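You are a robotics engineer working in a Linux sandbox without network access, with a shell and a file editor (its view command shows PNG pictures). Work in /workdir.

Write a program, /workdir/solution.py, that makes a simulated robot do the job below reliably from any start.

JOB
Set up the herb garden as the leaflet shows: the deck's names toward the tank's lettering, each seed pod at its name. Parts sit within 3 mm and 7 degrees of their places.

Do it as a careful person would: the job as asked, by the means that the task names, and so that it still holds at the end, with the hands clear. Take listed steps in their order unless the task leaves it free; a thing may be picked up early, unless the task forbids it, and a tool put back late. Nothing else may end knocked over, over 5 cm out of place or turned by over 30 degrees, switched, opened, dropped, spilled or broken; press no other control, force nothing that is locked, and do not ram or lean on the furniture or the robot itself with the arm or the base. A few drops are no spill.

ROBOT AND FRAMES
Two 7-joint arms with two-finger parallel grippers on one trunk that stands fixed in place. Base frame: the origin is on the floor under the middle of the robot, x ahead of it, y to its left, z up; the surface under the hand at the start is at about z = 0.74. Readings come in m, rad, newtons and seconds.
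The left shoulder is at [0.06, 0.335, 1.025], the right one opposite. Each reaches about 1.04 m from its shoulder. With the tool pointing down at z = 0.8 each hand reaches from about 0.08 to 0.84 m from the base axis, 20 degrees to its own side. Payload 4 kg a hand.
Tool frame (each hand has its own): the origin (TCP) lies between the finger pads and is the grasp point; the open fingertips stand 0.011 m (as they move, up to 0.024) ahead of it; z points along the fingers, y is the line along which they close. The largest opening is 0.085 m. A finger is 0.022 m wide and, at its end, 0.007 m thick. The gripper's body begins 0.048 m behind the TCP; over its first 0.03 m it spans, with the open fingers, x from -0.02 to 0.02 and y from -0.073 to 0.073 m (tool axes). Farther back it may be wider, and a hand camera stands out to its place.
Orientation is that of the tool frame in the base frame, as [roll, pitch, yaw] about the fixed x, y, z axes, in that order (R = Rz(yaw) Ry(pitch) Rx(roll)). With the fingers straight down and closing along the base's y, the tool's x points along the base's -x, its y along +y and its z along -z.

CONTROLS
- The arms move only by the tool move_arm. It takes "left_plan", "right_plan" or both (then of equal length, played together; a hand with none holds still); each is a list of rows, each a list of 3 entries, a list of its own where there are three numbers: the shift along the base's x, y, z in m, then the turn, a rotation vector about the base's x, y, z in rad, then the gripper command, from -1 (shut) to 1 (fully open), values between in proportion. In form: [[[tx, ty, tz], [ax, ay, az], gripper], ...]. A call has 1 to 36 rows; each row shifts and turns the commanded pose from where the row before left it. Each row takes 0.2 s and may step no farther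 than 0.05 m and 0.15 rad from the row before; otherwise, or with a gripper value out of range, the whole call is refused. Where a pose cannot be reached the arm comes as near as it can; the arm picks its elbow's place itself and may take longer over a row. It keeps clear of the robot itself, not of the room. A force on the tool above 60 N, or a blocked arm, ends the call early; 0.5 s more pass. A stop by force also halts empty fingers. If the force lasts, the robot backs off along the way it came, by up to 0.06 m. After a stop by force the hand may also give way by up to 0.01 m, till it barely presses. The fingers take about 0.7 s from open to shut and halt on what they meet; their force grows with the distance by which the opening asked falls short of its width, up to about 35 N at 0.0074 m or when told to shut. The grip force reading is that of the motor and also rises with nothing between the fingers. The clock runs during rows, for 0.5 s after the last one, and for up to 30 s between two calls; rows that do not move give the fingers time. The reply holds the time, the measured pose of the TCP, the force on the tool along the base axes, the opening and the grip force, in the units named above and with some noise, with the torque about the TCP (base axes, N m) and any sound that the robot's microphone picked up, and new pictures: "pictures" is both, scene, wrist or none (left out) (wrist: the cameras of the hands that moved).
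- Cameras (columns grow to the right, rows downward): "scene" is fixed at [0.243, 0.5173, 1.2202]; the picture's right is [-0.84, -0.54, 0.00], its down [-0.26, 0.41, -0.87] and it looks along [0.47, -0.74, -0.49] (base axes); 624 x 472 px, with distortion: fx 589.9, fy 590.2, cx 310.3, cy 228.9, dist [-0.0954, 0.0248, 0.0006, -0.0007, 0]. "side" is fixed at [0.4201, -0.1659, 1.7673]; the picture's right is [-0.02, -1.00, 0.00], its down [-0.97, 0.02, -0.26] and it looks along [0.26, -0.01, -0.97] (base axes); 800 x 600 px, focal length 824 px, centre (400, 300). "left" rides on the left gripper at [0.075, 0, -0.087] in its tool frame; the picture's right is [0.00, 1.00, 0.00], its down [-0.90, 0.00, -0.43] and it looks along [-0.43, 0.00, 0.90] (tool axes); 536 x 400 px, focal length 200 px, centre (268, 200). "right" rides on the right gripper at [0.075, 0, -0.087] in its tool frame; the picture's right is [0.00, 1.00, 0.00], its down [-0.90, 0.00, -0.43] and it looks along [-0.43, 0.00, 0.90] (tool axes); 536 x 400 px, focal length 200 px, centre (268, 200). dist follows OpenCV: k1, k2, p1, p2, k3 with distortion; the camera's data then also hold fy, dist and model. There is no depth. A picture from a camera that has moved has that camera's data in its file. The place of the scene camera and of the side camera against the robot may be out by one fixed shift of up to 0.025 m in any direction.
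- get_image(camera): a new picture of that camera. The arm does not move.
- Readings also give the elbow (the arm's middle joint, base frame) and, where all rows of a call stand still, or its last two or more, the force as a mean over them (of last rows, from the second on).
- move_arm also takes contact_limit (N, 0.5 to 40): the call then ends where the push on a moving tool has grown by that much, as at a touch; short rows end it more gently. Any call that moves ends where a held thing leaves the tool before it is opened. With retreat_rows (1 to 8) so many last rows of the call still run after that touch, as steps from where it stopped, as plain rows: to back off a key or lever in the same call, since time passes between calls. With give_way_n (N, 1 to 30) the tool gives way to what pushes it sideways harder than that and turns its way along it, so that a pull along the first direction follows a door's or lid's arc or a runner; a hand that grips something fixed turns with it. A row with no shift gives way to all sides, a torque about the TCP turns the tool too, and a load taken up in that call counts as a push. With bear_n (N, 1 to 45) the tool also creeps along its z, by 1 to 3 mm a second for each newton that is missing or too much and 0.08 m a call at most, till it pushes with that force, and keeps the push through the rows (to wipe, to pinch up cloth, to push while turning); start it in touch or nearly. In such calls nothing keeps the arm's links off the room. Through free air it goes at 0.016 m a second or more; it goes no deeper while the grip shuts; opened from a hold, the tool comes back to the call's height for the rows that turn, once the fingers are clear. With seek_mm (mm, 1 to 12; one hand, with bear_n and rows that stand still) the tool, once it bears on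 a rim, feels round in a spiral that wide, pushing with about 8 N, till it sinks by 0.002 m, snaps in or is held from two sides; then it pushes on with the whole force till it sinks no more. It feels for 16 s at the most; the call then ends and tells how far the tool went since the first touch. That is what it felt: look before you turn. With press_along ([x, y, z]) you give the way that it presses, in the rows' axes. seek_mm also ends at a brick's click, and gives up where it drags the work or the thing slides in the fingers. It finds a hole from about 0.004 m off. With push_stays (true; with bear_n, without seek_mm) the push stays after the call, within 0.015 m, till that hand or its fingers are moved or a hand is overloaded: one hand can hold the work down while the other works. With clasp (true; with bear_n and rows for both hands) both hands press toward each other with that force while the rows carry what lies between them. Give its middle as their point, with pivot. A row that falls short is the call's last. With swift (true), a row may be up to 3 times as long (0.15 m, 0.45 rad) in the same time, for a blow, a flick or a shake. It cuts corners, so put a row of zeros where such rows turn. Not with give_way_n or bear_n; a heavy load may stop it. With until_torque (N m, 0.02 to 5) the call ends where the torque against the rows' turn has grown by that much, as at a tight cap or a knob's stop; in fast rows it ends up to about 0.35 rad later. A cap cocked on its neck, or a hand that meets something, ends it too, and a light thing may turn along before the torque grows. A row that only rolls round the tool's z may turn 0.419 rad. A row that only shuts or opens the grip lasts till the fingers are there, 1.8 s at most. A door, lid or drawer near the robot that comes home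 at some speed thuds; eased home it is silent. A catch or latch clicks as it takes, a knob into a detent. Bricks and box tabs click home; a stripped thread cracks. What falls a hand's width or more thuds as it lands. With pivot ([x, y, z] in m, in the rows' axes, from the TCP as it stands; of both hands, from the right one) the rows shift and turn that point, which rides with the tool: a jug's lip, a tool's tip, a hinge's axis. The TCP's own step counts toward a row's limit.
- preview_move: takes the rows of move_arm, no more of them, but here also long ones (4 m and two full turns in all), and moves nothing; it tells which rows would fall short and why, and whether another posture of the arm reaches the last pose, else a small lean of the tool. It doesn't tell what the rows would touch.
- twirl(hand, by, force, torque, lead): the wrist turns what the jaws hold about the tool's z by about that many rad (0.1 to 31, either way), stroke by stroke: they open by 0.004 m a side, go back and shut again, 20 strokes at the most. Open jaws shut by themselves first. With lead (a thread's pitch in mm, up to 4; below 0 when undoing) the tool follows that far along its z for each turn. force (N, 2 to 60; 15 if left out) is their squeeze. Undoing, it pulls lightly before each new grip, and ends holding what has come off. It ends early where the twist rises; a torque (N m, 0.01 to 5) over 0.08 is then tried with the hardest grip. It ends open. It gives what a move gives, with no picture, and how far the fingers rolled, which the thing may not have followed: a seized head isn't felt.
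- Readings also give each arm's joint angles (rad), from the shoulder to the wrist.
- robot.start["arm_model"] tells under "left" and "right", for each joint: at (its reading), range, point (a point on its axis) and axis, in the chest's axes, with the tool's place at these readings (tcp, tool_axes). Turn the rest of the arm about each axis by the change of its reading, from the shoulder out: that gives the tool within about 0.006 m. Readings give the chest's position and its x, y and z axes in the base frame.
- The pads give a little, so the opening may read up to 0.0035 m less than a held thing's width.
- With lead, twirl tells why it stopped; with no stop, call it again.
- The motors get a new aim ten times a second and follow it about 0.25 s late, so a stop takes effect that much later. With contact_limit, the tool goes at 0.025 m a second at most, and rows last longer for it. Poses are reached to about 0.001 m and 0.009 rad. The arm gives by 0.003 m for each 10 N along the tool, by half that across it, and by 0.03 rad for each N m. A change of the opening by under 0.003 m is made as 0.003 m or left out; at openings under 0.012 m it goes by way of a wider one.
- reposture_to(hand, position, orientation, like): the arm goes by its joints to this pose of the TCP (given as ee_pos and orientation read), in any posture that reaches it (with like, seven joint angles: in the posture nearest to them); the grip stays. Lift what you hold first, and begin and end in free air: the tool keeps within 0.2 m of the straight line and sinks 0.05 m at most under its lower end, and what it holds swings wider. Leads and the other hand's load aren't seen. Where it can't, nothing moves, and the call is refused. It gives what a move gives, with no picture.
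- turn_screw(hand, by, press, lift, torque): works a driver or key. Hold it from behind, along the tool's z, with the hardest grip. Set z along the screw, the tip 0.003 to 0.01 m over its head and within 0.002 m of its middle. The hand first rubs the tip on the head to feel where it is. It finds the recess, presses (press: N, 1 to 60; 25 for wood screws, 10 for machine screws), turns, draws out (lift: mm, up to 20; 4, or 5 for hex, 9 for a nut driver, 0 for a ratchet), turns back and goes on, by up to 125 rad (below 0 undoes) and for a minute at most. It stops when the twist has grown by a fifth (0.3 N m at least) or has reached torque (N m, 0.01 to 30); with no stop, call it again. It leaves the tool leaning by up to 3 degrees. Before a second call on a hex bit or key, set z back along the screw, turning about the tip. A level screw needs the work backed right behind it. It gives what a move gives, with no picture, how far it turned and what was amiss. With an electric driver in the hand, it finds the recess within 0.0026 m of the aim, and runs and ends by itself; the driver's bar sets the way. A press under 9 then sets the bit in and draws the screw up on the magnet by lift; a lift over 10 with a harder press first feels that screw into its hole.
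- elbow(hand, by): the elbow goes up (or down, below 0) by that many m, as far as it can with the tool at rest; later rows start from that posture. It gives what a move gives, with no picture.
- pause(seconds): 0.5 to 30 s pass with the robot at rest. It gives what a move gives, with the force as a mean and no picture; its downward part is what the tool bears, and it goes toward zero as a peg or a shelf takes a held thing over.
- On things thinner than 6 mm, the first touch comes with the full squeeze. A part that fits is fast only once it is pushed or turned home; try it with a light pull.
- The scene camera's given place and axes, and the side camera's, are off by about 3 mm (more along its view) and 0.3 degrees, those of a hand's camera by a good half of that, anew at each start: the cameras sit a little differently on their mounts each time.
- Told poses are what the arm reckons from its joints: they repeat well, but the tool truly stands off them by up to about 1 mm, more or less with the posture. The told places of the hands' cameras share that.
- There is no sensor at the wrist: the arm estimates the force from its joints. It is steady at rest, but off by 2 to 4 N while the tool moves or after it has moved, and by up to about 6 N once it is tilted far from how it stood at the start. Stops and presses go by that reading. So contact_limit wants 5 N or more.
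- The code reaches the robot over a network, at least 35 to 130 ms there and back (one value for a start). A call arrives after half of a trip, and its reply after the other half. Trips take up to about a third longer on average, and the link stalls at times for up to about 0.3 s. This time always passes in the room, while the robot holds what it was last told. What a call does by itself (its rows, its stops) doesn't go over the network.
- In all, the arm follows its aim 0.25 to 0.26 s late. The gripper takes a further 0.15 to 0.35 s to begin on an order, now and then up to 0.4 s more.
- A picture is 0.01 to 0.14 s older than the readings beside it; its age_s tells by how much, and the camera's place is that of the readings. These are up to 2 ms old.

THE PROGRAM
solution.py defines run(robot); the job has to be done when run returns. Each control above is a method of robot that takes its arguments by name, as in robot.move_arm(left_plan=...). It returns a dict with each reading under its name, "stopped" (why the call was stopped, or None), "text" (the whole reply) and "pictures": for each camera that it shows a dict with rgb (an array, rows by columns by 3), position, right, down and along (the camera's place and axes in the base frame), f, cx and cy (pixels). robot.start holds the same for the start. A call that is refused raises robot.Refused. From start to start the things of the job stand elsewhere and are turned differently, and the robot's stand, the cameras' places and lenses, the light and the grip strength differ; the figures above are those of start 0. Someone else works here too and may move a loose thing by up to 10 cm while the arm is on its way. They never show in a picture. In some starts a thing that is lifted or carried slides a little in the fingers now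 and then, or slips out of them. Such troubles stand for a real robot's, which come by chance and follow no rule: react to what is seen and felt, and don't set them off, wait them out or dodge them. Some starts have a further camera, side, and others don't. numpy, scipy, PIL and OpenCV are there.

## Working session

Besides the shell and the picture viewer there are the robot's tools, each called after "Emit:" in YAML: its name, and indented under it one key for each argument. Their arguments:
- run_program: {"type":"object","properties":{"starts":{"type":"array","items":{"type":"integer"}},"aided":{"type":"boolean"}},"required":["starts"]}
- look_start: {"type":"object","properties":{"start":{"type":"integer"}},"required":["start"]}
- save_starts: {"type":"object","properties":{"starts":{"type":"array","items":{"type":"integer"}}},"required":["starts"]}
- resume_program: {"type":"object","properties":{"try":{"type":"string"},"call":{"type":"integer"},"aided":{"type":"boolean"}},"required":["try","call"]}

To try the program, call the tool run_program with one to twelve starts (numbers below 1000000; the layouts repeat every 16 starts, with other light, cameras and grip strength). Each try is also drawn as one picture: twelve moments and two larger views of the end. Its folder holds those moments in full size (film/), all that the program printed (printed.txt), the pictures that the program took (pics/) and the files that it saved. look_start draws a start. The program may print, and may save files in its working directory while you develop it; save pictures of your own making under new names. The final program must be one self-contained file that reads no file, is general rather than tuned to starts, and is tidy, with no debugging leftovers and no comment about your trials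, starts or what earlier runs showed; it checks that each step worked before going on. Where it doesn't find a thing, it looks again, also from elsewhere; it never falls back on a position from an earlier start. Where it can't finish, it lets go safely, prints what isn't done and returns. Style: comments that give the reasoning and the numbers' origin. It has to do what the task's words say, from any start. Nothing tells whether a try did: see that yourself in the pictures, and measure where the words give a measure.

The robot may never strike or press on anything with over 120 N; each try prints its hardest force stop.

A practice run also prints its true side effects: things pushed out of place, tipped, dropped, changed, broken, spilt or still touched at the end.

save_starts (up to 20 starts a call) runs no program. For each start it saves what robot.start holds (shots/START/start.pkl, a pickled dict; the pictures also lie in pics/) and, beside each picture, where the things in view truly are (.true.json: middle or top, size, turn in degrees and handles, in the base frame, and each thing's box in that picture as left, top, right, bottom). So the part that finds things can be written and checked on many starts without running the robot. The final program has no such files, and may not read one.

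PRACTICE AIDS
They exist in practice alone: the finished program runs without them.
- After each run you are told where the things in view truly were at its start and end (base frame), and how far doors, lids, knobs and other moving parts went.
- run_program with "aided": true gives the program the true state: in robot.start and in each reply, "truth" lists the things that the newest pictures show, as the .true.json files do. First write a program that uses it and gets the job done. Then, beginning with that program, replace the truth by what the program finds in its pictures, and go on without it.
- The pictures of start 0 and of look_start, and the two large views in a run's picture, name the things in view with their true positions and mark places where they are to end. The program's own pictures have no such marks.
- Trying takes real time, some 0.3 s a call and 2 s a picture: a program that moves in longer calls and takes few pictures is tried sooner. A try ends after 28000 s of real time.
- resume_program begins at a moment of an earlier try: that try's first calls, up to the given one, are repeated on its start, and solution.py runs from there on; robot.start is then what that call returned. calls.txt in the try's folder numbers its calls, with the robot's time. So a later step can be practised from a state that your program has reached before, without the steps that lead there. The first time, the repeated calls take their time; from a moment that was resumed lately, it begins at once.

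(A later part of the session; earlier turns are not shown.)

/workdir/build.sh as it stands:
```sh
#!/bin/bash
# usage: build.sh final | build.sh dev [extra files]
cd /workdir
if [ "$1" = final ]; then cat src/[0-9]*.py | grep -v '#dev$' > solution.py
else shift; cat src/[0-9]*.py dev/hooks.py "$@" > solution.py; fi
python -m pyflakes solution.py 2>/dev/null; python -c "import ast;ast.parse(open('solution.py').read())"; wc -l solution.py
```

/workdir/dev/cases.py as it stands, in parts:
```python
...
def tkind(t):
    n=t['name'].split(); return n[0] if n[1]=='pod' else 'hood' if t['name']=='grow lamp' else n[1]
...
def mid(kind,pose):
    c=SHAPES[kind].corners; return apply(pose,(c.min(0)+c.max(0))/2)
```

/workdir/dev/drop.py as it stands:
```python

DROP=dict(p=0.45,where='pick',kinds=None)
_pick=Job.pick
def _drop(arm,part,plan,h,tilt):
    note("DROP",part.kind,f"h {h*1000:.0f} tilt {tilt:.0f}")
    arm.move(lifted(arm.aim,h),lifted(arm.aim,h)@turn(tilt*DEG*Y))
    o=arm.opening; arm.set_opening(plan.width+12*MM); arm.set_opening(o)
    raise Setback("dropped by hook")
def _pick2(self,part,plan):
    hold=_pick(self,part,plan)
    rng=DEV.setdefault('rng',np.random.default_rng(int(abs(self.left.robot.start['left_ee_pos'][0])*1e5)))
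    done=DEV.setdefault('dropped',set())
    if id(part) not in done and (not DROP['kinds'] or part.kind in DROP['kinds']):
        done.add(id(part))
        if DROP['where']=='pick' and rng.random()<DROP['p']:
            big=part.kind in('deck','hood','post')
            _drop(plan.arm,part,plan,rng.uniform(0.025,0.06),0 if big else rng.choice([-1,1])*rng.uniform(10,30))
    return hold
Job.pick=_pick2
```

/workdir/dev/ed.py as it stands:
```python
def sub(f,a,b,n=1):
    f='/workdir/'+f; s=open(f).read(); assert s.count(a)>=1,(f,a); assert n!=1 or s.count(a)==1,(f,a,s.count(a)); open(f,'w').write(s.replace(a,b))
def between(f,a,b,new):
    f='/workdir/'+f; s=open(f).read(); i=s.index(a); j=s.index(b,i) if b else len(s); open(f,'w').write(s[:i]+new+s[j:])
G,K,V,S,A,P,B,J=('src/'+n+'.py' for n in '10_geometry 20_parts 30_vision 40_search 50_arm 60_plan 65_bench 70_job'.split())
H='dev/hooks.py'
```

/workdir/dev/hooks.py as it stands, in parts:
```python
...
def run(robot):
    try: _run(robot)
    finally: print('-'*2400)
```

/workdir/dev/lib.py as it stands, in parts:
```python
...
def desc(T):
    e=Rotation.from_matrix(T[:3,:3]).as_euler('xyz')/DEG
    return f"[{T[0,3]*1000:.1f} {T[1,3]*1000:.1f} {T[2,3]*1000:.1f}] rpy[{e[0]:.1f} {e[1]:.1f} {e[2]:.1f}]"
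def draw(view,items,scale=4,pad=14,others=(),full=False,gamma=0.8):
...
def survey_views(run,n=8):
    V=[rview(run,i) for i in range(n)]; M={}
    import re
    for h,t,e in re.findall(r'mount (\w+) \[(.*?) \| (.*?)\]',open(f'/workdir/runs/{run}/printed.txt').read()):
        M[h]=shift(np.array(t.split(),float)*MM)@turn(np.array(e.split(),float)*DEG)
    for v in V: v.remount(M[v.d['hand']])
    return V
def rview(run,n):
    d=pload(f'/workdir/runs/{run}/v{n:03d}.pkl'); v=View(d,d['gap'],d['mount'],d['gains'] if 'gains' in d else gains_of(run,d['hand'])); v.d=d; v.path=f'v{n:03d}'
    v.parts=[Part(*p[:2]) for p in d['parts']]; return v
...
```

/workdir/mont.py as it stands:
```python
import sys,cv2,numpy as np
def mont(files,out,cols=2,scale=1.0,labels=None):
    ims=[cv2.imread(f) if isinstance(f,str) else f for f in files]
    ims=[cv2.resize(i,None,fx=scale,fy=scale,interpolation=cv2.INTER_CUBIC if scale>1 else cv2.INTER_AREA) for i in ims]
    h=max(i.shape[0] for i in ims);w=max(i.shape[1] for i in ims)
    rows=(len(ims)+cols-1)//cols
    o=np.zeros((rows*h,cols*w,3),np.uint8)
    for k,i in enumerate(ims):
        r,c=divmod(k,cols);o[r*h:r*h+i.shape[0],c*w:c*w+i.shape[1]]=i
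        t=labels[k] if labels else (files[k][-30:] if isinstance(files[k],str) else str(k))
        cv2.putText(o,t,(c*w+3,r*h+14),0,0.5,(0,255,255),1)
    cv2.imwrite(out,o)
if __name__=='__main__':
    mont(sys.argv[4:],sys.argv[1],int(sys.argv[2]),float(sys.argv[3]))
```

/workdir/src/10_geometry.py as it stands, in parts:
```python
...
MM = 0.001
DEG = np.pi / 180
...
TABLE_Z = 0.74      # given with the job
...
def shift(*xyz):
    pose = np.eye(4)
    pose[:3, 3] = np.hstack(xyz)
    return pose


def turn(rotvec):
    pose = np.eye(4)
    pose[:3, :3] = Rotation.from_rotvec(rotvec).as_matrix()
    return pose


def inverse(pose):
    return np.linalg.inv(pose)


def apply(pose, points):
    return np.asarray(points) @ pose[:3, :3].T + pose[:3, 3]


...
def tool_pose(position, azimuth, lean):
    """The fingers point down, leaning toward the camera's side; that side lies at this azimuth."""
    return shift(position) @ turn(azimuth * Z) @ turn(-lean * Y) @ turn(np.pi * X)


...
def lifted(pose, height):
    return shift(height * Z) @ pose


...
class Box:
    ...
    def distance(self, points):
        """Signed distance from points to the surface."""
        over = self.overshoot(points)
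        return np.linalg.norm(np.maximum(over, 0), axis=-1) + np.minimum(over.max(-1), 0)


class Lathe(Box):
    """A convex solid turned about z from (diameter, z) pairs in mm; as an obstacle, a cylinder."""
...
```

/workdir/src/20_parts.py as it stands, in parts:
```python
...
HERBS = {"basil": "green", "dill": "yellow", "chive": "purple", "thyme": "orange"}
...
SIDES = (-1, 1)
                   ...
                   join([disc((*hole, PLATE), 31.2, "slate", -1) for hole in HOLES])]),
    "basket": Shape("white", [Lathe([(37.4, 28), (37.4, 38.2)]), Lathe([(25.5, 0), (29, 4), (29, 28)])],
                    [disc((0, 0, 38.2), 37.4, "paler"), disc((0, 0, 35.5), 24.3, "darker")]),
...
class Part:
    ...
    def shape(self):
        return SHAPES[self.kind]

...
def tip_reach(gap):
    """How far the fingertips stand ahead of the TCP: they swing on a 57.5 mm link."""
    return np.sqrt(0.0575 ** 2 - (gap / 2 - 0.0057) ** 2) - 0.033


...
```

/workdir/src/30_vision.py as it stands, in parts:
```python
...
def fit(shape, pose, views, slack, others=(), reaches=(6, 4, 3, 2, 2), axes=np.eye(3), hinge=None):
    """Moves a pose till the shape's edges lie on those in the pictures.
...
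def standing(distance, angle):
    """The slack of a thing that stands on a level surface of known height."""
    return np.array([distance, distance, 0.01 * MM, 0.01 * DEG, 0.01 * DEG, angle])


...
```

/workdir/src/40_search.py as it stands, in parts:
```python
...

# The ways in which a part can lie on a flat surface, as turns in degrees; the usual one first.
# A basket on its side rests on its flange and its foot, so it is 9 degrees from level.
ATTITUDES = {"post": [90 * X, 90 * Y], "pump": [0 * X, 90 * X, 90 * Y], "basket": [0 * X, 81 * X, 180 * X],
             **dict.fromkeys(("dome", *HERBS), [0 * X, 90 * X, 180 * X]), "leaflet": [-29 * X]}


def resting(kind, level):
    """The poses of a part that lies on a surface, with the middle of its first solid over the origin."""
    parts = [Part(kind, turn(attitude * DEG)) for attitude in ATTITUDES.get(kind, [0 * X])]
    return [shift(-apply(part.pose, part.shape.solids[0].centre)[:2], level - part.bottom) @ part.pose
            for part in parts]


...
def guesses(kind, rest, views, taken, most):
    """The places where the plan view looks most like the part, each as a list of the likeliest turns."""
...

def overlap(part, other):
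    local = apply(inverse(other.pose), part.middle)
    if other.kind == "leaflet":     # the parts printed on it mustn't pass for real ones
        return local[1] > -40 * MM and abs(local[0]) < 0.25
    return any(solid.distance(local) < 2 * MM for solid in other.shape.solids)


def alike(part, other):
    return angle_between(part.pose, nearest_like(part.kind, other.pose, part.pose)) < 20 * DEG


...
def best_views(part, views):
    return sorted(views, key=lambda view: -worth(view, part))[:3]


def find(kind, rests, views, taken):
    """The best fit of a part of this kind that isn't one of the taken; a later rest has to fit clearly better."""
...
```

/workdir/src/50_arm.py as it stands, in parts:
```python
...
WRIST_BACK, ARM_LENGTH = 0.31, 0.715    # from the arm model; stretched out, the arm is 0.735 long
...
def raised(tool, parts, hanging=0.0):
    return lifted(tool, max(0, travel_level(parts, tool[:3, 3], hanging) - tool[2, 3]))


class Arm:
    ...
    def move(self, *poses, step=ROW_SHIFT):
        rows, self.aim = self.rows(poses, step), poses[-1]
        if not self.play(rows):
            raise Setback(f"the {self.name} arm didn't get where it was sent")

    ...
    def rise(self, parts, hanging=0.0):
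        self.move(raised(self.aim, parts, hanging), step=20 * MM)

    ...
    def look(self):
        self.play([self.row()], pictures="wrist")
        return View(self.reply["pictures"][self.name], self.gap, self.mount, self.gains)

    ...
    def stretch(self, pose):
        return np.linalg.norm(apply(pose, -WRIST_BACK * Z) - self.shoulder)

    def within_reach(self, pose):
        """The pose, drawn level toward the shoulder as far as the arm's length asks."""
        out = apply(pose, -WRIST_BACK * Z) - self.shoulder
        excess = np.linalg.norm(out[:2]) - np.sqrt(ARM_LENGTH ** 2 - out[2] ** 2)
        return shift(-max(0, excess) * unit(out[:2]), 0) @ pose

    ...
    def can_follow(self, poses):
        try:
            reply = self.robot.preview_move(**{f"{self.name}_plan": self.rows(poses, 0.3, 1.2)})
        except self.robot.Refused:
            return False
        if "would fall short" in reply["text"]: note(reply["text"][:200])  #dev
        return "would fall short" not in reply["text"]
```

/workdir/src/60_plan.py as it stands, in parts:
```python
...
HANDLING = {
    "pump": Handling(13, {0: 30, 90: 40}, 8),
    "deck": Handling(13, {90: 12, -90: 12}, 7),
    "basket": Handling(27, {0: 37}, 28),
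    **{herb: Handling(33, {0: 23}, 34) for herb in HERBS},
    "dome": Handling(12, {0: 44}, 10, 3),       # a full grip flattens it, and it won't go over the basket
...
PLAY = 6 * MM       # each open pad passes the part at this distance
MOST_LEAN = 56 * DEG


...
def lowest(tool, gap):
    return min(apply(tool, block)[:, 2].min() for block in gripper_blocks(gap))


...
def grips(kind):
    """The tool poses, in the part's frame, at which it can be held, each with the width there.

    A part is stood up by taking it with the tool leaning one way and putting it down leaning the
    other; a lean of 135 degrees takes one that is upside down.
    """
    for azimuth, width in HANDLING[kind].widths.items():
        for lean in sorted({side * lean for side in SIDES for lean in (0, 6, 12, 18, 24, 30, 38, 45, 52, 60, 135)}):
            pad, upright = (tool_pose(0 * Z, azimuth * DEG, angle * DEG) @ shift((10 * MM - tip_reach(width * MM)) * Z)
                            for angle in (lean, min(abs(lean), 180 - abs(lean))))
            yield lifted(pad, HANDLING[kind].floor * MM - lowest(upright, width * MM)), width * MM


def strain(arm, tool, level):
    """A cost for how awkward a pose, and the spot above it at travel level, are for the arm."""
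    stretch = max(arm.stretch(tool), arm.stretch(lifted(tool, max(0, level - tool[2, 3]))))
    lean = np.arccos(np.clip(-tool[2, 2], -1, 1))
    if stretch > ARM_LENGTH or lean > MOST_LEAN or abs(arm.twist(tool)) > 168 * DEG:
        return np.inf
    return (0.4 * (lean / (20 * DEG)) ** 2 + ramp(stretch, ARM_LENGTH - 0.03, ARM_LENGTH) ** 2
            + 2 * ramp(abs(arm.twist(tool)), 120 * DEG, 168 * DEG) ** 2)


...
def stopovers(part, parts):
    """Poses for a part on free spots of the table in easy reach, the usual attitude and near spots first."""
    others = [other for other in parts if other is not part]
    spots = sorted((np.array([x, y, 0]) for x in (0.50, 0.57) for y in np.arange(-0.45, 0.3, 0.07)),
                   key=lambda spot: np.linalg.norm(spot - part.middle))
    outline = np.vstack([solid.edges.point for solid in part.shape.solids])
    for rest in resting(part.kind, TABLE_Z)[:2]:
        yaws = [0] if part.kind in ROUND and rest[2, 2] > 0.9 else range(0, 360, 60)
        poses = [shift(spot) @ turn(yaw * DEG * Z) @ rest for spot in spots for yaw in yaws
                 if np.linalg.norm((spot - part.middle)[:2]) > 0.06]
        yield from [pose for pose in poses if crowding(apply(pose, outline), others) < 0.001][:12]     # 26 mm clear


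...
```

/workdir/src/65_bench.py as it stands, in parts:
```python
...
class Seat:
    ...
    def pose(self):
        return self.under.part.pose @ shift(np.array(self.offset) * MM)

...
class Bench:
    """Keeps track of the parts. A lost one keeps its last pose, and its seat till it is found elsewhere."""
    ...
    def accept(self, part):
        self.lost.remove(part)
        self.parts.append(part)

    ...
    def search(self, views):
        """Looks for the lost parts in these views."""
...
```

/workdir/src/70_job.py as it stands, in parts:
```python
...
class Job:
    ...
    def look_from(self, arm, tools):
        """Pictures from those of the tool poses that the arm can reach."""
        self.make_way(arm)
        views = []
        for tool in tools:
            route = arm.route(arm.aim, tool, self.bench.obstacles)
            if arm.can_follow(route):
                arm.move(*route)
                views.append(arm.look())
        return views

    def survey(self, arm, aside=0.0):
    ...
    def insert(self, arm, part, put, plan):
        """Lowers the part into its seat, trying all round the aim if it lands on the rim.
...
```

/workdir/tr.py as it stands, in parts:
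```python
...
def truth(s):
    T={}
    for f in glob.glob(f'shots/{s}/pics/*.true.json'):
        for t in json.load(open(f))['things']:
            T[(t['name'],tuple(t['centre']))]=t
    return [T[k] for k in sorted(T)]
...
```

View /workdir/v/m.png

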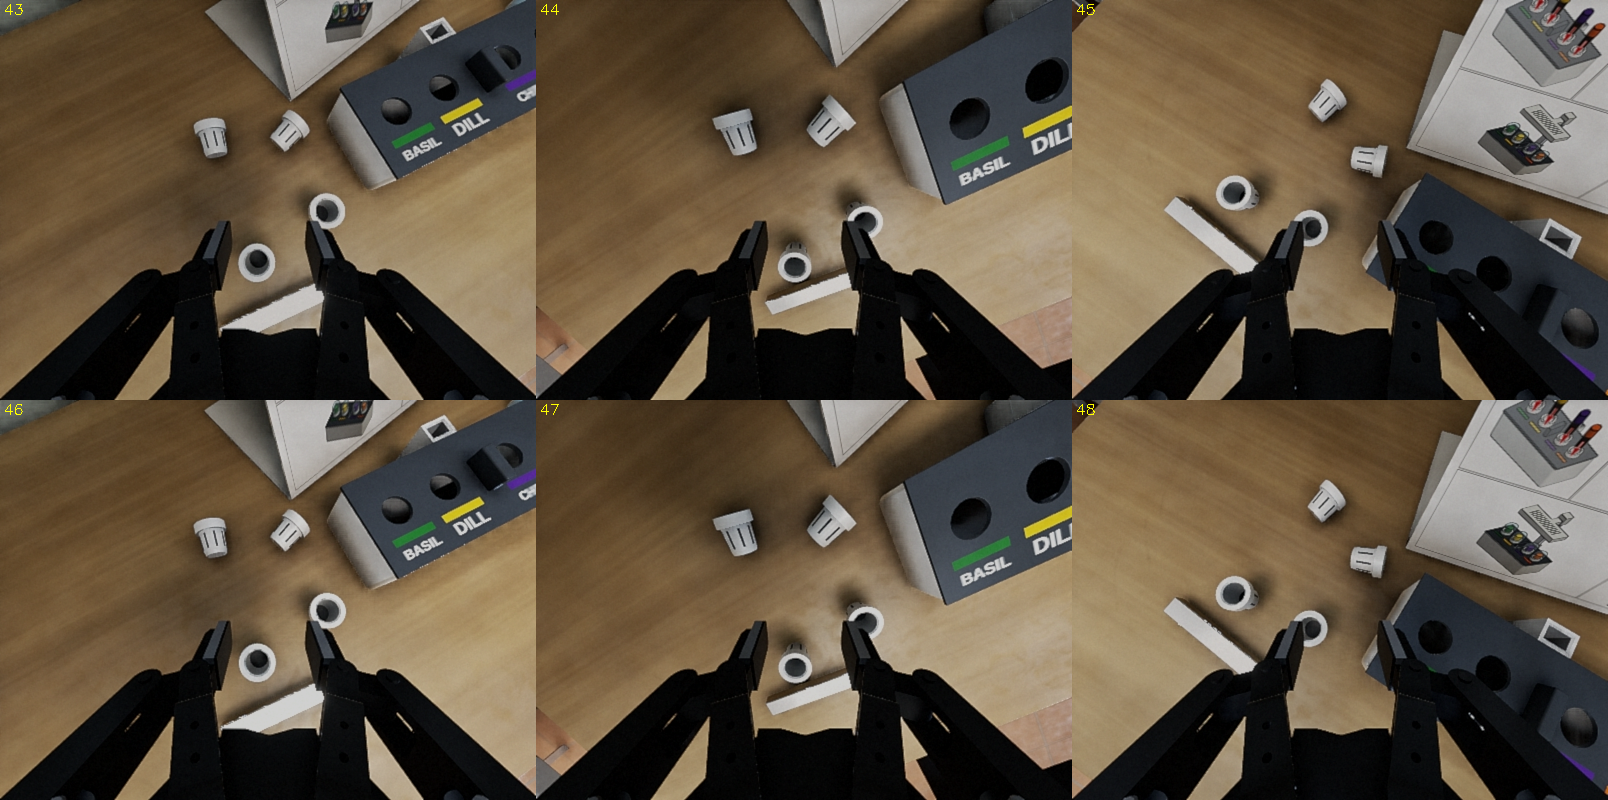

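```bash
cd /workdir && cat > /tmp/d1.py <<'E'
import sys; sys.path.insert(0,'/workdir/dev')
from lib import *
os.chdir('/workdir')
V=[rview('015_start3',n) for n in (43,44,45)]
taken=V[-1].parts
print([(t['name'],t['centre'],t['tilt'],t['yaw']) for t in V[-1].d['truth'] if 'basket' in t['name']])
for rest in resting('basket',TABLE_Z):
    print('rest',desc(rest))
    for turns in guesses('basket',rest,V,taken,8)[:4]:
        for g in turns:
            f=fit(g.shape,g.pose,best_views(g,V),standing(10*MM,10*DEG),taken,(9,7,5,4,3,2,2))
            print('  ',desc(g.pose),'->',desc(f.pose),round(f.match,2),round(f.count))
        print()
other=[p for p in taken if p.kind=='basket' and abs(p.pose[2,2])<0.5][0]
mont([draw(v,[(other.shape,other.pose)],8) for v in V],'v/m.png',3,1.0,['a','b','c'])
E
python /tmp/d1.py
```

```text
[('grow basket', [0.668, 0.042, 0.759], 0, -80.0), ('grow basket', [0.66, 0.132, 0.759], 0, -98.0), ('grow basket', [0.774, 0.026, 0.756], 78, -110.0), ('grow basket', [0.812, 0.11, 0.756], 78, -111.0)]
rest [0.0 0.0 740.0] rpy[0.0 0.0 0.0]
   [770.0 26.0 740.0] rpy[0.0 0.0 0.0] -> [768.8 27.0 740.0] rpy[0.0 0.0 -0.0] 0.26 72

   [791.0 -187.0 740.0] rpy[0.0 0.0 0.0] -> [787.6 -186.9 740.0] rpy[-0.0 0.0 -0.0] 0.58 8

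   [695.0 -40.0 740.0] rpy[0.0 0.0 0.0] -> [698.6 -33.0 740.0] rpy[-0.0 0.0 0.0] 0.1 22

   [599.0 110.0 740.0] rpy[0.0 0.0 0.0] -> [598.1 108.0 740.0] rpy[0.0 0.0 -0.0] 0.07 52

rest [0.0 32.7 754.0] rpy[81.0 0.0 0.0]
   [764.5 45.6 754.0] rpy[81.0 0.0 15.0] -> [768.2 44.2 754.0] rpy[81.0 -0.0 16.9] 0.86 68
   [759.1 42.9 754.0] rpy[81.0 0.0 37.5] -> [768.1 44.2 754.0] rpy[81.0 -0.0 17.1] 0.87 68
   [753.1 12.1 754.0] rpy[81.0 0.0 127.5] -> [754.6 12.9 754.0] rpy[81.0 0.0 118.3] 0.28 68
   [792.6 20.5 754.0] rpy[81.0 0.0 -105.0] -> [790.8 14.0 754.0] rpy[81.0 -0.0 -108.1] 0.23 67

   [775.5 9.4 754.0] rpy[81.0 0.0 -165.0] -> [783.9 7.9 754.0] rpy[81.0 0.0 -146.8] 0.27 67
   [780.9 9.1 754.0] rpy[81.0 0.0 -142.5] -> [787.1 8.2 754.0] rpy[81.0 0.0 -137.2] 0.3 67
   [768.7 5.6 754.0] rpy[81.0 0.0 172.5] -> [774.7 3.9 754.0] rpy[81.0 0.0 178.1] 0.34 68
   [759.7 6.7 754.0] rpy[81.0 0.0 150.0] -> [772.5 5.6 754.0] rpy[81.0 0.0 174.8] 0.32 67

   [612.3 132.3 754.0] rpy[81.0 0.0 -30.0] -> [598.9 131.6 754.0] rpy[81.0 0.0 -17.4] 0.23 49
   [600.7 133.4 754.0] rpy[81.0 0.0 7.5] -> [605.3 126.3 754.0] rpy[81.0 0.0 -1.5] 0.17 46
   [615.9 96.1 754.0] rpy[81.0 0.0 -142.5] -> [595.1 99.5 754.0] rpy[81.0 -0.0 -176.3] 0.22 48
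   [594.1 129.9 754.0] rpy[81.0 0.0 37.5] -> [601.6 122.3 754.0] rpy[81.0 0.0 25.8] 0.16 50

   [615.3 96.7 754.0] rpy[81.0 0.0 -150.0] -> [594.7 108.5 754.0] rpy[81.0 -0.0 -179.2] 0.27 54
   [605.0 92.3 754.0] rpy[81.0 0.0 180.0] -> [601.6 100.3 754.0] rpy[81.0 -0.0 160.7] 0.15 63
   [595.5 94.8 754.0] rpy[81.0 0.0 157.5] -> [591.7 101.8 754.0] rpy[81.0 0.0 144.2] 0.11 61
   [590.9 98.9 754.0] rpy[81.0 0.0 135.0] -> [601.6 108.5 754.0] rpy[81.0 -0.0 157.6] 0.16 62

rest [0.0 0.0 778.2] rpy[180.0 0.0 0.0]
   [803.0 -217.0 778.2] rpy[180.0 0.0 0.0] -> [793.2 -205.1 778.2] rpy[180.0 -0.0 -0.0] 0.3 18

   [677.0 -49.0 778.2] rpy[180.0 0.0 0.0] -> [677.0 -49.0 778.2] rpy[180.0 0.0 0.0] 0.0 0

   [665.0 -190.0 778.2] rpy[180.0 0.0 0.0] -> [665.0 -190.0 778.2] rpy[180.0 0.0 0.0] 0.0 2

   [752.0 -52.0 778.2] rpy[180.0 0.0 0.0] -> [753.2 -51.1 778.2] rpy[-180.0 0.0 0.0] 0.67 3
```

View /workdir/v/m.png

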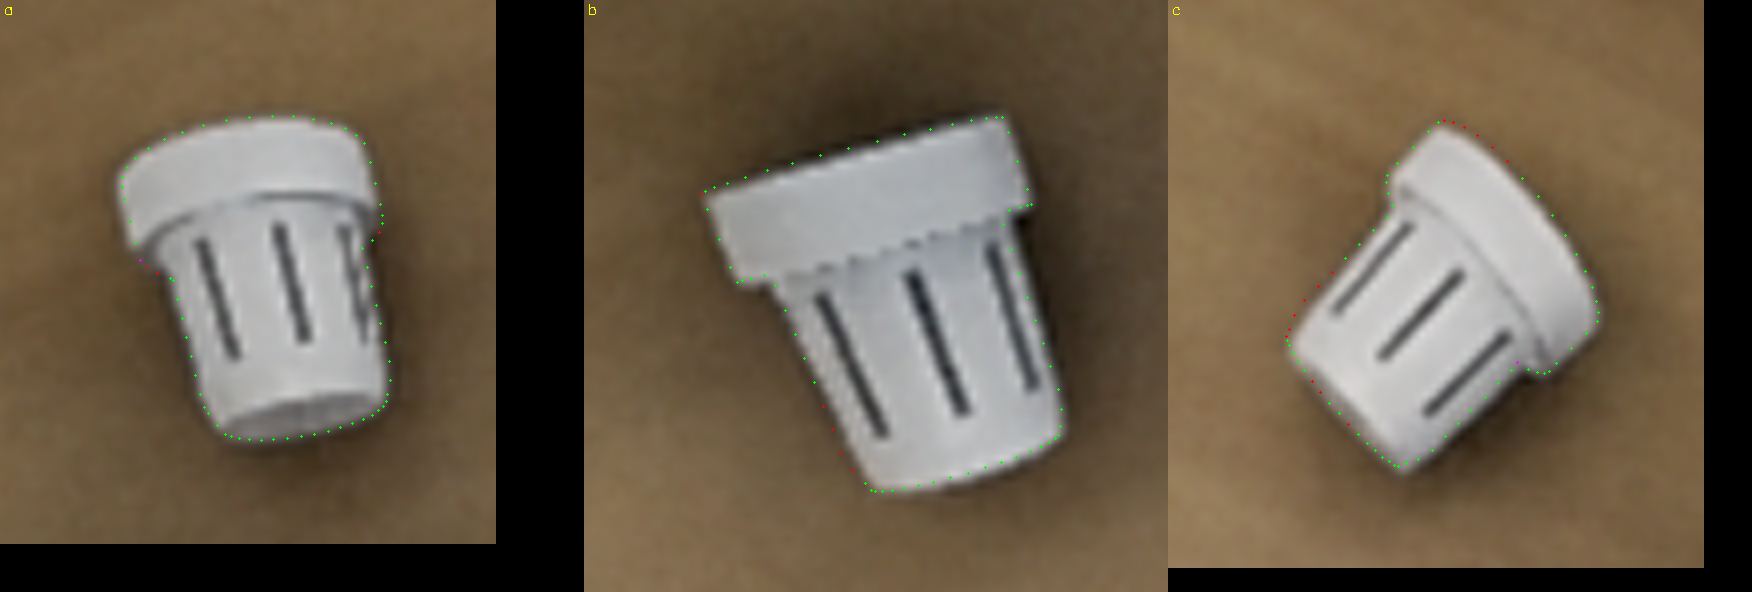

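```bash
cd /workdir && cat >> /tmp/d1.py <<'E'
g=Part('basket',shift(0.7682,0.0442,0.754)@turn(17*DEG*Z)@turn(81*DEG*X))
print([(o.kind,apply(inverse(o.pose),g.middle)) for o in taken if overlap(g,o)])
E
python /tmp/d1.py | tail -1; cat dev/cases.py
```

```text
[('leaflet', array([-0.246 , -0.0377, -0.0058]))]
# collect (view, part, others, truth) cases from aided runs
from lib import *
import re
def tkind(t):
    n=t['name'].split(); return n[0] if n[1]=='pod' else 'hood' if t['name']=='grow lamp' else n[1]
def cases(runs,kind,pat='refit'):
    for run in runs:
        for l in open(f'/workdir/runs/{run}/printed.txt'):
            m=re.search(r'\(v(\d+)\) +'+pat+' '+kind+' ',l)
            if not m: continue
            v=rview(run,int(m[1])); P=v.parts+[Part(*p) for p in v.d['lost']]
            part=min([p for p in P if p.kind==kind],key=lambda p:np.linalg.norm((p.middle-v.tool[:3,3])[:2]))
            T=[t for t in v.d['truth'] or [] if tkind(t)==kind]
            if not T: continue
            t=min(T,key=lambda t:np.linalg.norm(part.middle-t['centre']))
            if np.linalg.norm(part.middle-t['centre'])>0.01 and pat=='refit': continue
            v.name=f"{run}:{int(m[1])}:{kind}"
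            yield v,part,[p for p in v.parts if p is not part],t
RUNS=sorted(os.path.basename(r) for r in glob.glob('/workdir/runs/01[23]_*'))
def mid(kind,pose):
    c=SHAPES[kind].corners; return apply(pose,(c.min(0)+c.max(0))/2)
```

```bash
cd /workdir && python - <<'E'
import sys; sys.path.insert(0,'dev')
from ed import *
between(S,'def overlap(part, other):','def alike(','''def overlap(part, other):
    centres = [part.middle, *(apply(part.pose, solid.centre) for solid in part.shape.solids[:2])]
    local = apply(inverse(other.pose), centres)
    if other.kind == "leaflet":     # the parts printed on it mustn't pass for real ones, which would be behind it
        aside, behind, _ = local[0]
        return behind > -15 * MM and abs(aside) < 0.22 + 0.6 * behind
    return any(solid.distance(local).min() < 2 * MM for solid in other.shape.solids)


''')
between(S,'# The ways in which a part can lie','def resting(','''# The ways in which a part can lie on a flat surface, as turns in degrees; the usual one first.
# A basket on its side rests on its flange and its foot; the pump can rest on its spout and one edge.
ATTITUDES = {"post": [90 * X, 90 * Y], "pump": [0 * X, 90 * X, 90 * Y, 141 * Y], "basket": [0 * X, 78 * X, 180 * X],
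             **dict.fromkeys(("dome", *HERBS), [0 * X, 90 * X, 180 * X]), "leaflet": [-29 * X]}


''')
sub(K,'Lathe([(25.5, 0), (29, 4), (29, 28)])','Lathe([(25, 0), (30, 28)])')
between(P,'    A part is stood up by taking it','def strain(','''    A part is stood up by taking it with the tool leaning one way and putting it down leaning the
    other. Leans over 60 degrees serve only to take up a fallen part and lay it down better.
    """
    for azimuth, width in HANDLING[kind].widths.items():
        for lean in sorted({side * lean for side in SIDES for lean in LEANS}):
            pad, upright = (tool_pose(0 * Z, azimuth * DEG, angle * DEG) @ shift((10 * MM - tip_reach(width * MM)) * Z)
                            for angle in (lean, lean if abs(lean) <= 60 else 0))
            yield lifted(pad, HANDLING[kind].floor * MM - lowest(upright, width * MM)), width * MM


''')
sub(P,'''MOST_LEAN = 56 * DEG
''','''LEANS = (0, 6, 12, 18, 24, 30, 38, 45, 52, 60, 85, 110, 135)    # of the tool against a part's axis, degrees
MOST_LEAN = 56 * DEG
''')
sub(P,'''    for rest in resting(part.kind, TABLE_Z)[:2]:
''','''    for rest in (rest for rest in resting(part.kind, TABLE_Z) if rest[2, 2] > -0.5):
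''')
sub(A,'self.move(raised(self.aim, parts, hanging), step=20 * MM)','self.move(self.within_reach(raised(self.aim, parts, hanging)), step=20 * MM)')
sub(J,'''            if arm.can_follow(route):
                arm.move(*route)
                views.append(arm.look())
''','''            if arm.can_follow(route):
                with suppress(Setback):
                    arm.move(*route)
                    views.append(arm.look())
''')
E
cat > dev/regress.py <<'E'
import sys; sys.path.insert(0,'/workdir/dev')
from cases import *
from multiprocessing import Pool
note=lambda *a:None; vs=lambda *a:''; dpose=vs
import lib; lib.note=note; lib.vs=vs; lib.dpose=vs
def one(run):
    V=survey_views(run); truth={}
    for v in V:
        for t in v.d['truth'] or []: truth[tuple(t['centre'])]=t
    b=Bench(); deck=next(p for p in b.lost if p.kind=='deck'); deck.pose=find('deck',resting('deck',TABLE_Z),V,[]).pose; b.accept(deck)
    b.search(V)
    worst=0; bad=[]
    for p in b.parts:
        T=[t for t in truth.values() if tkind(t)==p.kind]
        if T:
            e=min(np.linalg.norm(mid(p.kind,p.pose)-t['centre']) for t in T); worst=max(worst,e)
            if e>0.004: bad.append((p.kind,round(e*1000)))
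    return f"{run} worst {worst*1000:.1f} lost {[p.kind for p in b.lost]} {bad}"
if __name__=='__main__':
    runs=sorted(os.path.basename(r) for r in glob.glob('/workdir/runs/'+sys.argv[1]))
    with Pool(2) as P:
        for l in P.imap(one,runs): print(l,flush=True)
E
export OMP_NUM_THREADS=1 OPENBLAS_NUM_THREADS=1; time python dev/regress.py '01[345]_*' 2>&1 | tail -30
```

```text
013_start10 worst 1.4 lost [] []
013_start11 worst 1.6 lost [] []
013_start12 worst 1.2 lost [] []
013_start13 worst 1.6 lost [] []
013_start14 worst 1.1 lost [] []
013_start15 worst 1.5 lost [] []
013_start24 worst 1.0 lost [] []
013_start9 worst 1.8 lost [] []
014_start100 worst 1.4 lost [] []
014_start101 worst 2.5 lost [] []
014_start102 worst 1.2 lost [] []
014_start103 worst 2.7 lost [] []
014_start104 worst 1.3 lost [] []
014_start105 worst 1.9 lost [] []
014_start106 worst 1.5 lost [] []
014_start107 worst 0.8 lost [] []
014_start108 worst 1.2 lost [] []
014_start109 worst 1.5 lost [] []
014_start110 worst 1.3 lost [] []
014_start111 worst 0.9 lost [] []
015_start0 worst 1.7 lost [] []
015_start1 worst 1.5 lost [] []
015_start3 worst 1.0 lost [] []
015_start6 worst 1.5 lost [] []
real	1m8.208s
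user	2m9.758s
sys	0m1.294s
```

```bash
cd /workdir && python - <<'E'
import sys; sys.path.insert(0,'dev')
from ed import *
sub('dev/drop.py','''    arm.move(lifted(arm.aim,h),lifted(arm.aim,h)@turn(tilt*DEG*Y))
''','''    T=lifted(arm.aim,h)@turn(tilt*DEG*Y)
    if arm.stretch(T)>ARM_LENGTH: T=lifted(arm.aim,h)@turn(-tilt*DEG*Y)
    arm.move(lifted(arm.aim,h),T)
''')
sub(H,"print('-'*2400)","print('\\n'*2400)")
E
./build.sh dev dev/drop.py
```

```text
1593 solution.py
```

Emit:
run_program:
  starts: [0,1,3,2]
  aided: true

```text
start 0: the program ran to its end; ended at 1751 s after 1015 calls; force stops 0; side effects: none; picture: runs/016_start0/film.png
truly, at the start (base frame, m): garden tank middle [0.684, -0.155, 0.77], turned -85.0 degrees; water pump middle [0.481, 0.062, 0.763], turned -77.0 degrees; planting deck middle [0.499, -0.147, 0.754], turned -89.0 degrees; grow basket middle [0.68, 0.055, 0.759], turned -83.0 degrees; basil pod middle [0.495, -0.423, 0.764], turned -103.0 degrees; grow dome middle [0.612, -0.353, 0.758], turned -82.0 degrees; grow basket middle [0.681, 0.135, 0.759], turned -99.0 degrees; dill pod middle [0.557, -0.324, 0.764], turned -77.0 degrees; grow dome middle [0.631, -0.43, 0.758], turned -94.0 degrees; grow basket middle [0.75, 0.058, 0.759], turned -72.0 degrees; chive pod middle [0.471, -0.355, 0.764], turned -91.0 degrees; grow dome middle [0.699, -0.35, 0.758], turned -92.0 degrees; grow basket middle [0.76, 0.138, 0.759], turned -110.0 degrees; thyme pod middle [0.549, -0.423, 0.764], turned -100.0 degrees; grow dome middle [0.815, -0.422, 0.758], turned -57.0 degrees; lamp post middle [0.594, 0.099, 0.747], turned 9.0 degrees
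truly, at the end (base frame, m): garden tank middle [0.684, -0.155, 0.77], turned -85.0 degrees; water pump middle [0.671, -0.156, 0.767], turned -85.0 degrees; planting deck middle [0.671, -0.156, 0.807], turned -85.0 degrees; grow basket middle [0.686, -0.253, 0.795], turned -47.0 degrees; basil pod middle [0.668, -0.058, 0.804], turned -66.0 degrees; grow dome middle [0.686, -0.252, 0.822], turned 20.0 degrees; grow basket middle [0.681, -0.194, 0.795], turned 115.0 degrees; dill pod middle [0.673, -0.116, 0.804], turned -76.0 degrees; grow dome middle [0.668, -0.058, 0.822], turned -97.0 degrees; grow basket middle [0.673, -0.115, 0.795], turned -98.0 degrees; chive pod middle [0.681, -0.194, 0.804], turned -71.0 degrees; grow dome middle [0.681, -0.194, 0.822], turned -149.0 degrees; grow basket middle [0.667, -0.058, 0.795], turned -136.0 degrees; thyme pod middle [0.686, -0.253, 0.804], turned -81.0 degrees; grow dome middle [0.673, -0.115, 0.822], turned 50.0 degrees; lamp post middle [0.738, -0.15, 0.845], turned -85.0 degrees
  (v226) search hood m0.91 n507 seated [737.2 -148.6 902.1 | 3.1 -0.1 -84.7]
The garden is set up.

start 1: the program ran to its end; ended at 306 s after 130 calls; force stops 0; side effects: none; picture: runs/016_start1/film.png
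truly, at the start (base frame, m): garden tank middle [0.71, -0.172, 0.77], turned -77.0 degrees; water pump middle [0.474, 0.069, 0.763], turned -70.0 degrees; planting deck middle [0.497, -0.164, 0.754], turned -86.0 degrees; grow basket middle [0.654, 0.032, 0.759], turned -73.0 degrees; basil pod middle [0.563, -0.444, 0.764], turned -111.0 degrees; grow dome middle [0.597, -0.363, 0.758], turned -93.0 degrees; grow basket middle [0.672, 0.116, 0.759], turned -77.0 degrees; dill pod middle [0.653, -0.372, 0.764], turned -65.0 degrees; grow dome middle [0.64, -0.435, 0.758], turned -70.0 degrees; grow basket middle [0.811, 0.065, 0.759], turned -118.0 degrees; chive pod middle [0.47, -0.335, 0.764], turned -97.0 degrees; grow dome middle [0.778, -0.364, 0.758], turned -105.0 degrees; grow basket middle [0.718, 0.052, 0.759], turned -112.0 degrees; thyme pod middle [0.542, -0.37, 0.764], turned -87.0 degrees; grow dome middle [0.71, -0.371, 0.758], turned -82.0 degrees; lamp post middle [0.582, 0.087, 0.747], turned 12.0 degrees
truly, at the end (base frame, m): garden tank middle [0.71, -0.172, 0.77], turned -77.0 degrees; water pump middle [0.55, 0.081, 0.758], turned -79.0 degrees; planting deck middle [0.497, -0.164, 0.754], turned -86.0 degrees; grow basket middle [0.654, 0.032, 0.759], turned -73.0 degrees; basil pod middle [0.563, -0.444, 0.764], turned -111.0 degrees; grow dome middle [0.597, -0.363, 0.758], turned -93.0 degrees; grow basket middle [0.672, 0.116, 0.759], turned -77.0 degrees; dill pod middle [0.653, -0.372, 0.764], turned -65.0 degrees; grow dome middle [0.64, -0.435, 0.758], turned -70.0 degrees; grow basket middle [0.811, 0.065, 0.759], turned -118.0 degrees; chive pod middle [0.47, -0.335, 0.764], turned -97.0 degrees; grow dome middle [0.778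, -0.364, 0.758], turned -105.0 degrees; grow basket middle [0.718, 0.052, 0.759], turned -112.0 degrees; thyme pod middle [0.542, -0.37, 0.764], turned -87.0 degrees; grow dome middle [0.71, -0.371, 0.758], turned -82.0 degrees; lamp post middle [0.584, 0.087, 0.747], turned 12.0 degrees
eck, basket, basket, basket, basket, basil, dill, chive, thyme, dome, dome, dome, dome, post, hood

start 3: the program ran to its end; ended at 482 s after 305 calls; force stops 0; side effects: none; picture: runs/016_start3/film.png
truly, at the start (base frame, m): garden tank middle [0.722, -0.164, 0.77], turned -93.0 degrees; water pump middle [0.531, 0.071, 0.763], turned -79.0 degrees; planting deck middle [0.562, -0.138, 0.754], turned -85.0 degrees; grow basket middle [0.668, 0.042, 0.759], turned -80.0 degrees; basil pod middle [0.46, -0.431, 0.764], turned -96.0 degrees; grow dome middle [0.626, -0.365, 0.758], turned -78.0 degrees; grow basket middle [0.66, 0.132, 0.759], turned -98.0 degrees; dill pod middle [0.565, -0.341, 0.764], turned -92.0 degrees; grow dome middle [0.616, -0.453, 0.758], turned -74.0 degrees; grow basket middle [0.762, 0.059, 0.759], turned -85.0 degrees; chive pod middle [0.511, -0.343, 0.764], turned -125.0 degrees; grow dome middle [0.77, -0.375, 0.758], turned -83.0 degrees; grow basket middle [0.777, 0.121, 0.759], turned -120.0 degrees; thyme pod middle [0.552, -0.398, 0.764], turned -102.0 degrees; grow dome middle [0.698, -0.399, 0.758], turned -104.0 degrees; lamp post middle [0.594, 0.127, 0.747], turned -11.0 degrees
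truly, at the end (base frame, m): garden tank middle [0.722, -0.164, 0.77], turned -93.0 degrees; water pump middle [0.709, -0.163, 0.767], turned -93.0 degrees; planting deck middle [0.709, -0.163, 0.807], turned -93.0 degrees; grow basket middle [0.717, -0.123, 0.795], turned -69.0 degrees; basil pod middle [0.46, -0.431, 0.764], turned -96.0 degrees; grow dome middle [0.626, -0.365, 0.758], turned -78.0 degrees; grow basket middle [0.72, -0.065, 0.795], turned -116.0 degrees; dill pod middle [0.565, -0.341, 0.764], turned -92.0 degrees; grow dome middle [0.616, -0.453, 0.758], turned -74.0 degrees; grow basket middle [0.776, 0.02, 0.756], turned -83.0 degrees; chive pod middle [0.511, -0.343, 0.764], turned -125.0 degrees; grow dome middle [0.77, -0.375, 0.758], turned -83.0 degrees; grow basket middle [0.712, -0.203, 0.795], turned -3.0 degrees; thyme pod middle [0.552, -0.398, 0.764], turned -102.0 degrees; grow dome middle [0.698, -0.399, 0.758], turned -104.0 degrees; lamp post middle [0.597, 0.126, 0.747], turned -9.0 degrees
 to its place.
Not in place: basket, basil, dill, chive, thyme, dome, dome, dome, dome, post, hood

start 2: the program ran to its end; ended at 1471 s after 920 calls; force stops 0; side effects: none; picture: runs/016_start2/film.png
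truly, at the start (base frame, m): garden tank middle [0.698, -0.124, 0.77], turned -88.0 degrees; water pump middle [0.538, 0.049, 0.763], turned -111.0 degrees; planting deck middle [0.527, -0.14, 0.754], turned -93.0 degrees; grow basket middle [0.666, 0.053, 0.759], turned -113.0 degrees; basil pod middle [0.529, -0.459, 0.764], turned -69.0 degrees; grow dome middle [0.606, -0.337, 0.758], turned -61.0 degrees; grow basket middle [0.67, 0.149, 0.759], turned -64.0 degrees; dill pod middle [0.533, -0.337, 0.764], turned -85.0 degrees; grow dome middle [0.611, -0.447, 0.758], turned -100.0 degrees; grow basket middle [0.784, 0.053, 0.759], turned -72.0 degrees; chive pod middle [0.484, -0.338, 0.764], turned -73.0 degrees; grow dome middle [0.683, -0.354, 0.758], turned -118.0 degrees; grow basket middle [0.817, 0.123, 0.759], turned -126.0 degrees; thyme pod middle [0.547, -0.388, 0.764], turned -97.0 degrees; grow dome middle [0.764, -0.47, 0.758], turned -97.0 degrees; lamp post middle [0.61, 0.111, 0.747], turned 4.0 degrees
truly, at the end (base frame, m): garden tank middle [0.698, -0.124, 0.77], turned -88.0 degrees; water pump middle [0.684, -0.125, 0.767], turned -87.0 degrees; planting deck middle [0.685, -0.125, 0.807], turned -88.0 degrees; grow basket middle [0.693, -0.164, 0.795], turned -119.0 degrees; basil pod middle [0.687, -0.027, 0.804], turned -23.0 degrees; grow dome middle [0.694, -0.165, 0.822], turned 31.0 degrees; grow basket middle [0.695, -0.223, 0.795], turned -101.0 degrees; dill pod middle [0.689, -0.085, 0.804], turned -1.0 degrees; grow dome middle [0.695, -0.224, 0.822], turned 88.0 degrees; grow basket middle [0.689, -0.084, 0.795], turned -100.0 degrees; chive pod middle [0.693, -0.164, 0.804], turned -60.0 degrees; grow dome middle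 [0.69, -0.083, 0.822], turned -115.0 degrees; grow basket middle [0.686, -0.027, 0.795], turned -149.0 degrees; thyme pod middle [0.695, -0.223, 0.804], turned -79.0 degrees; grow dome middle [0.687, -0.026, 0.822], turned -65.0 degrees; lamp post middle [0.752, -0.121, 0.845], turned -88.0 degrees
)  (v191) search hood m0.90 n476 seated [752.5 -121.9 902.0 | 3.0 0.1 -87.5]
The garden is set up.
```

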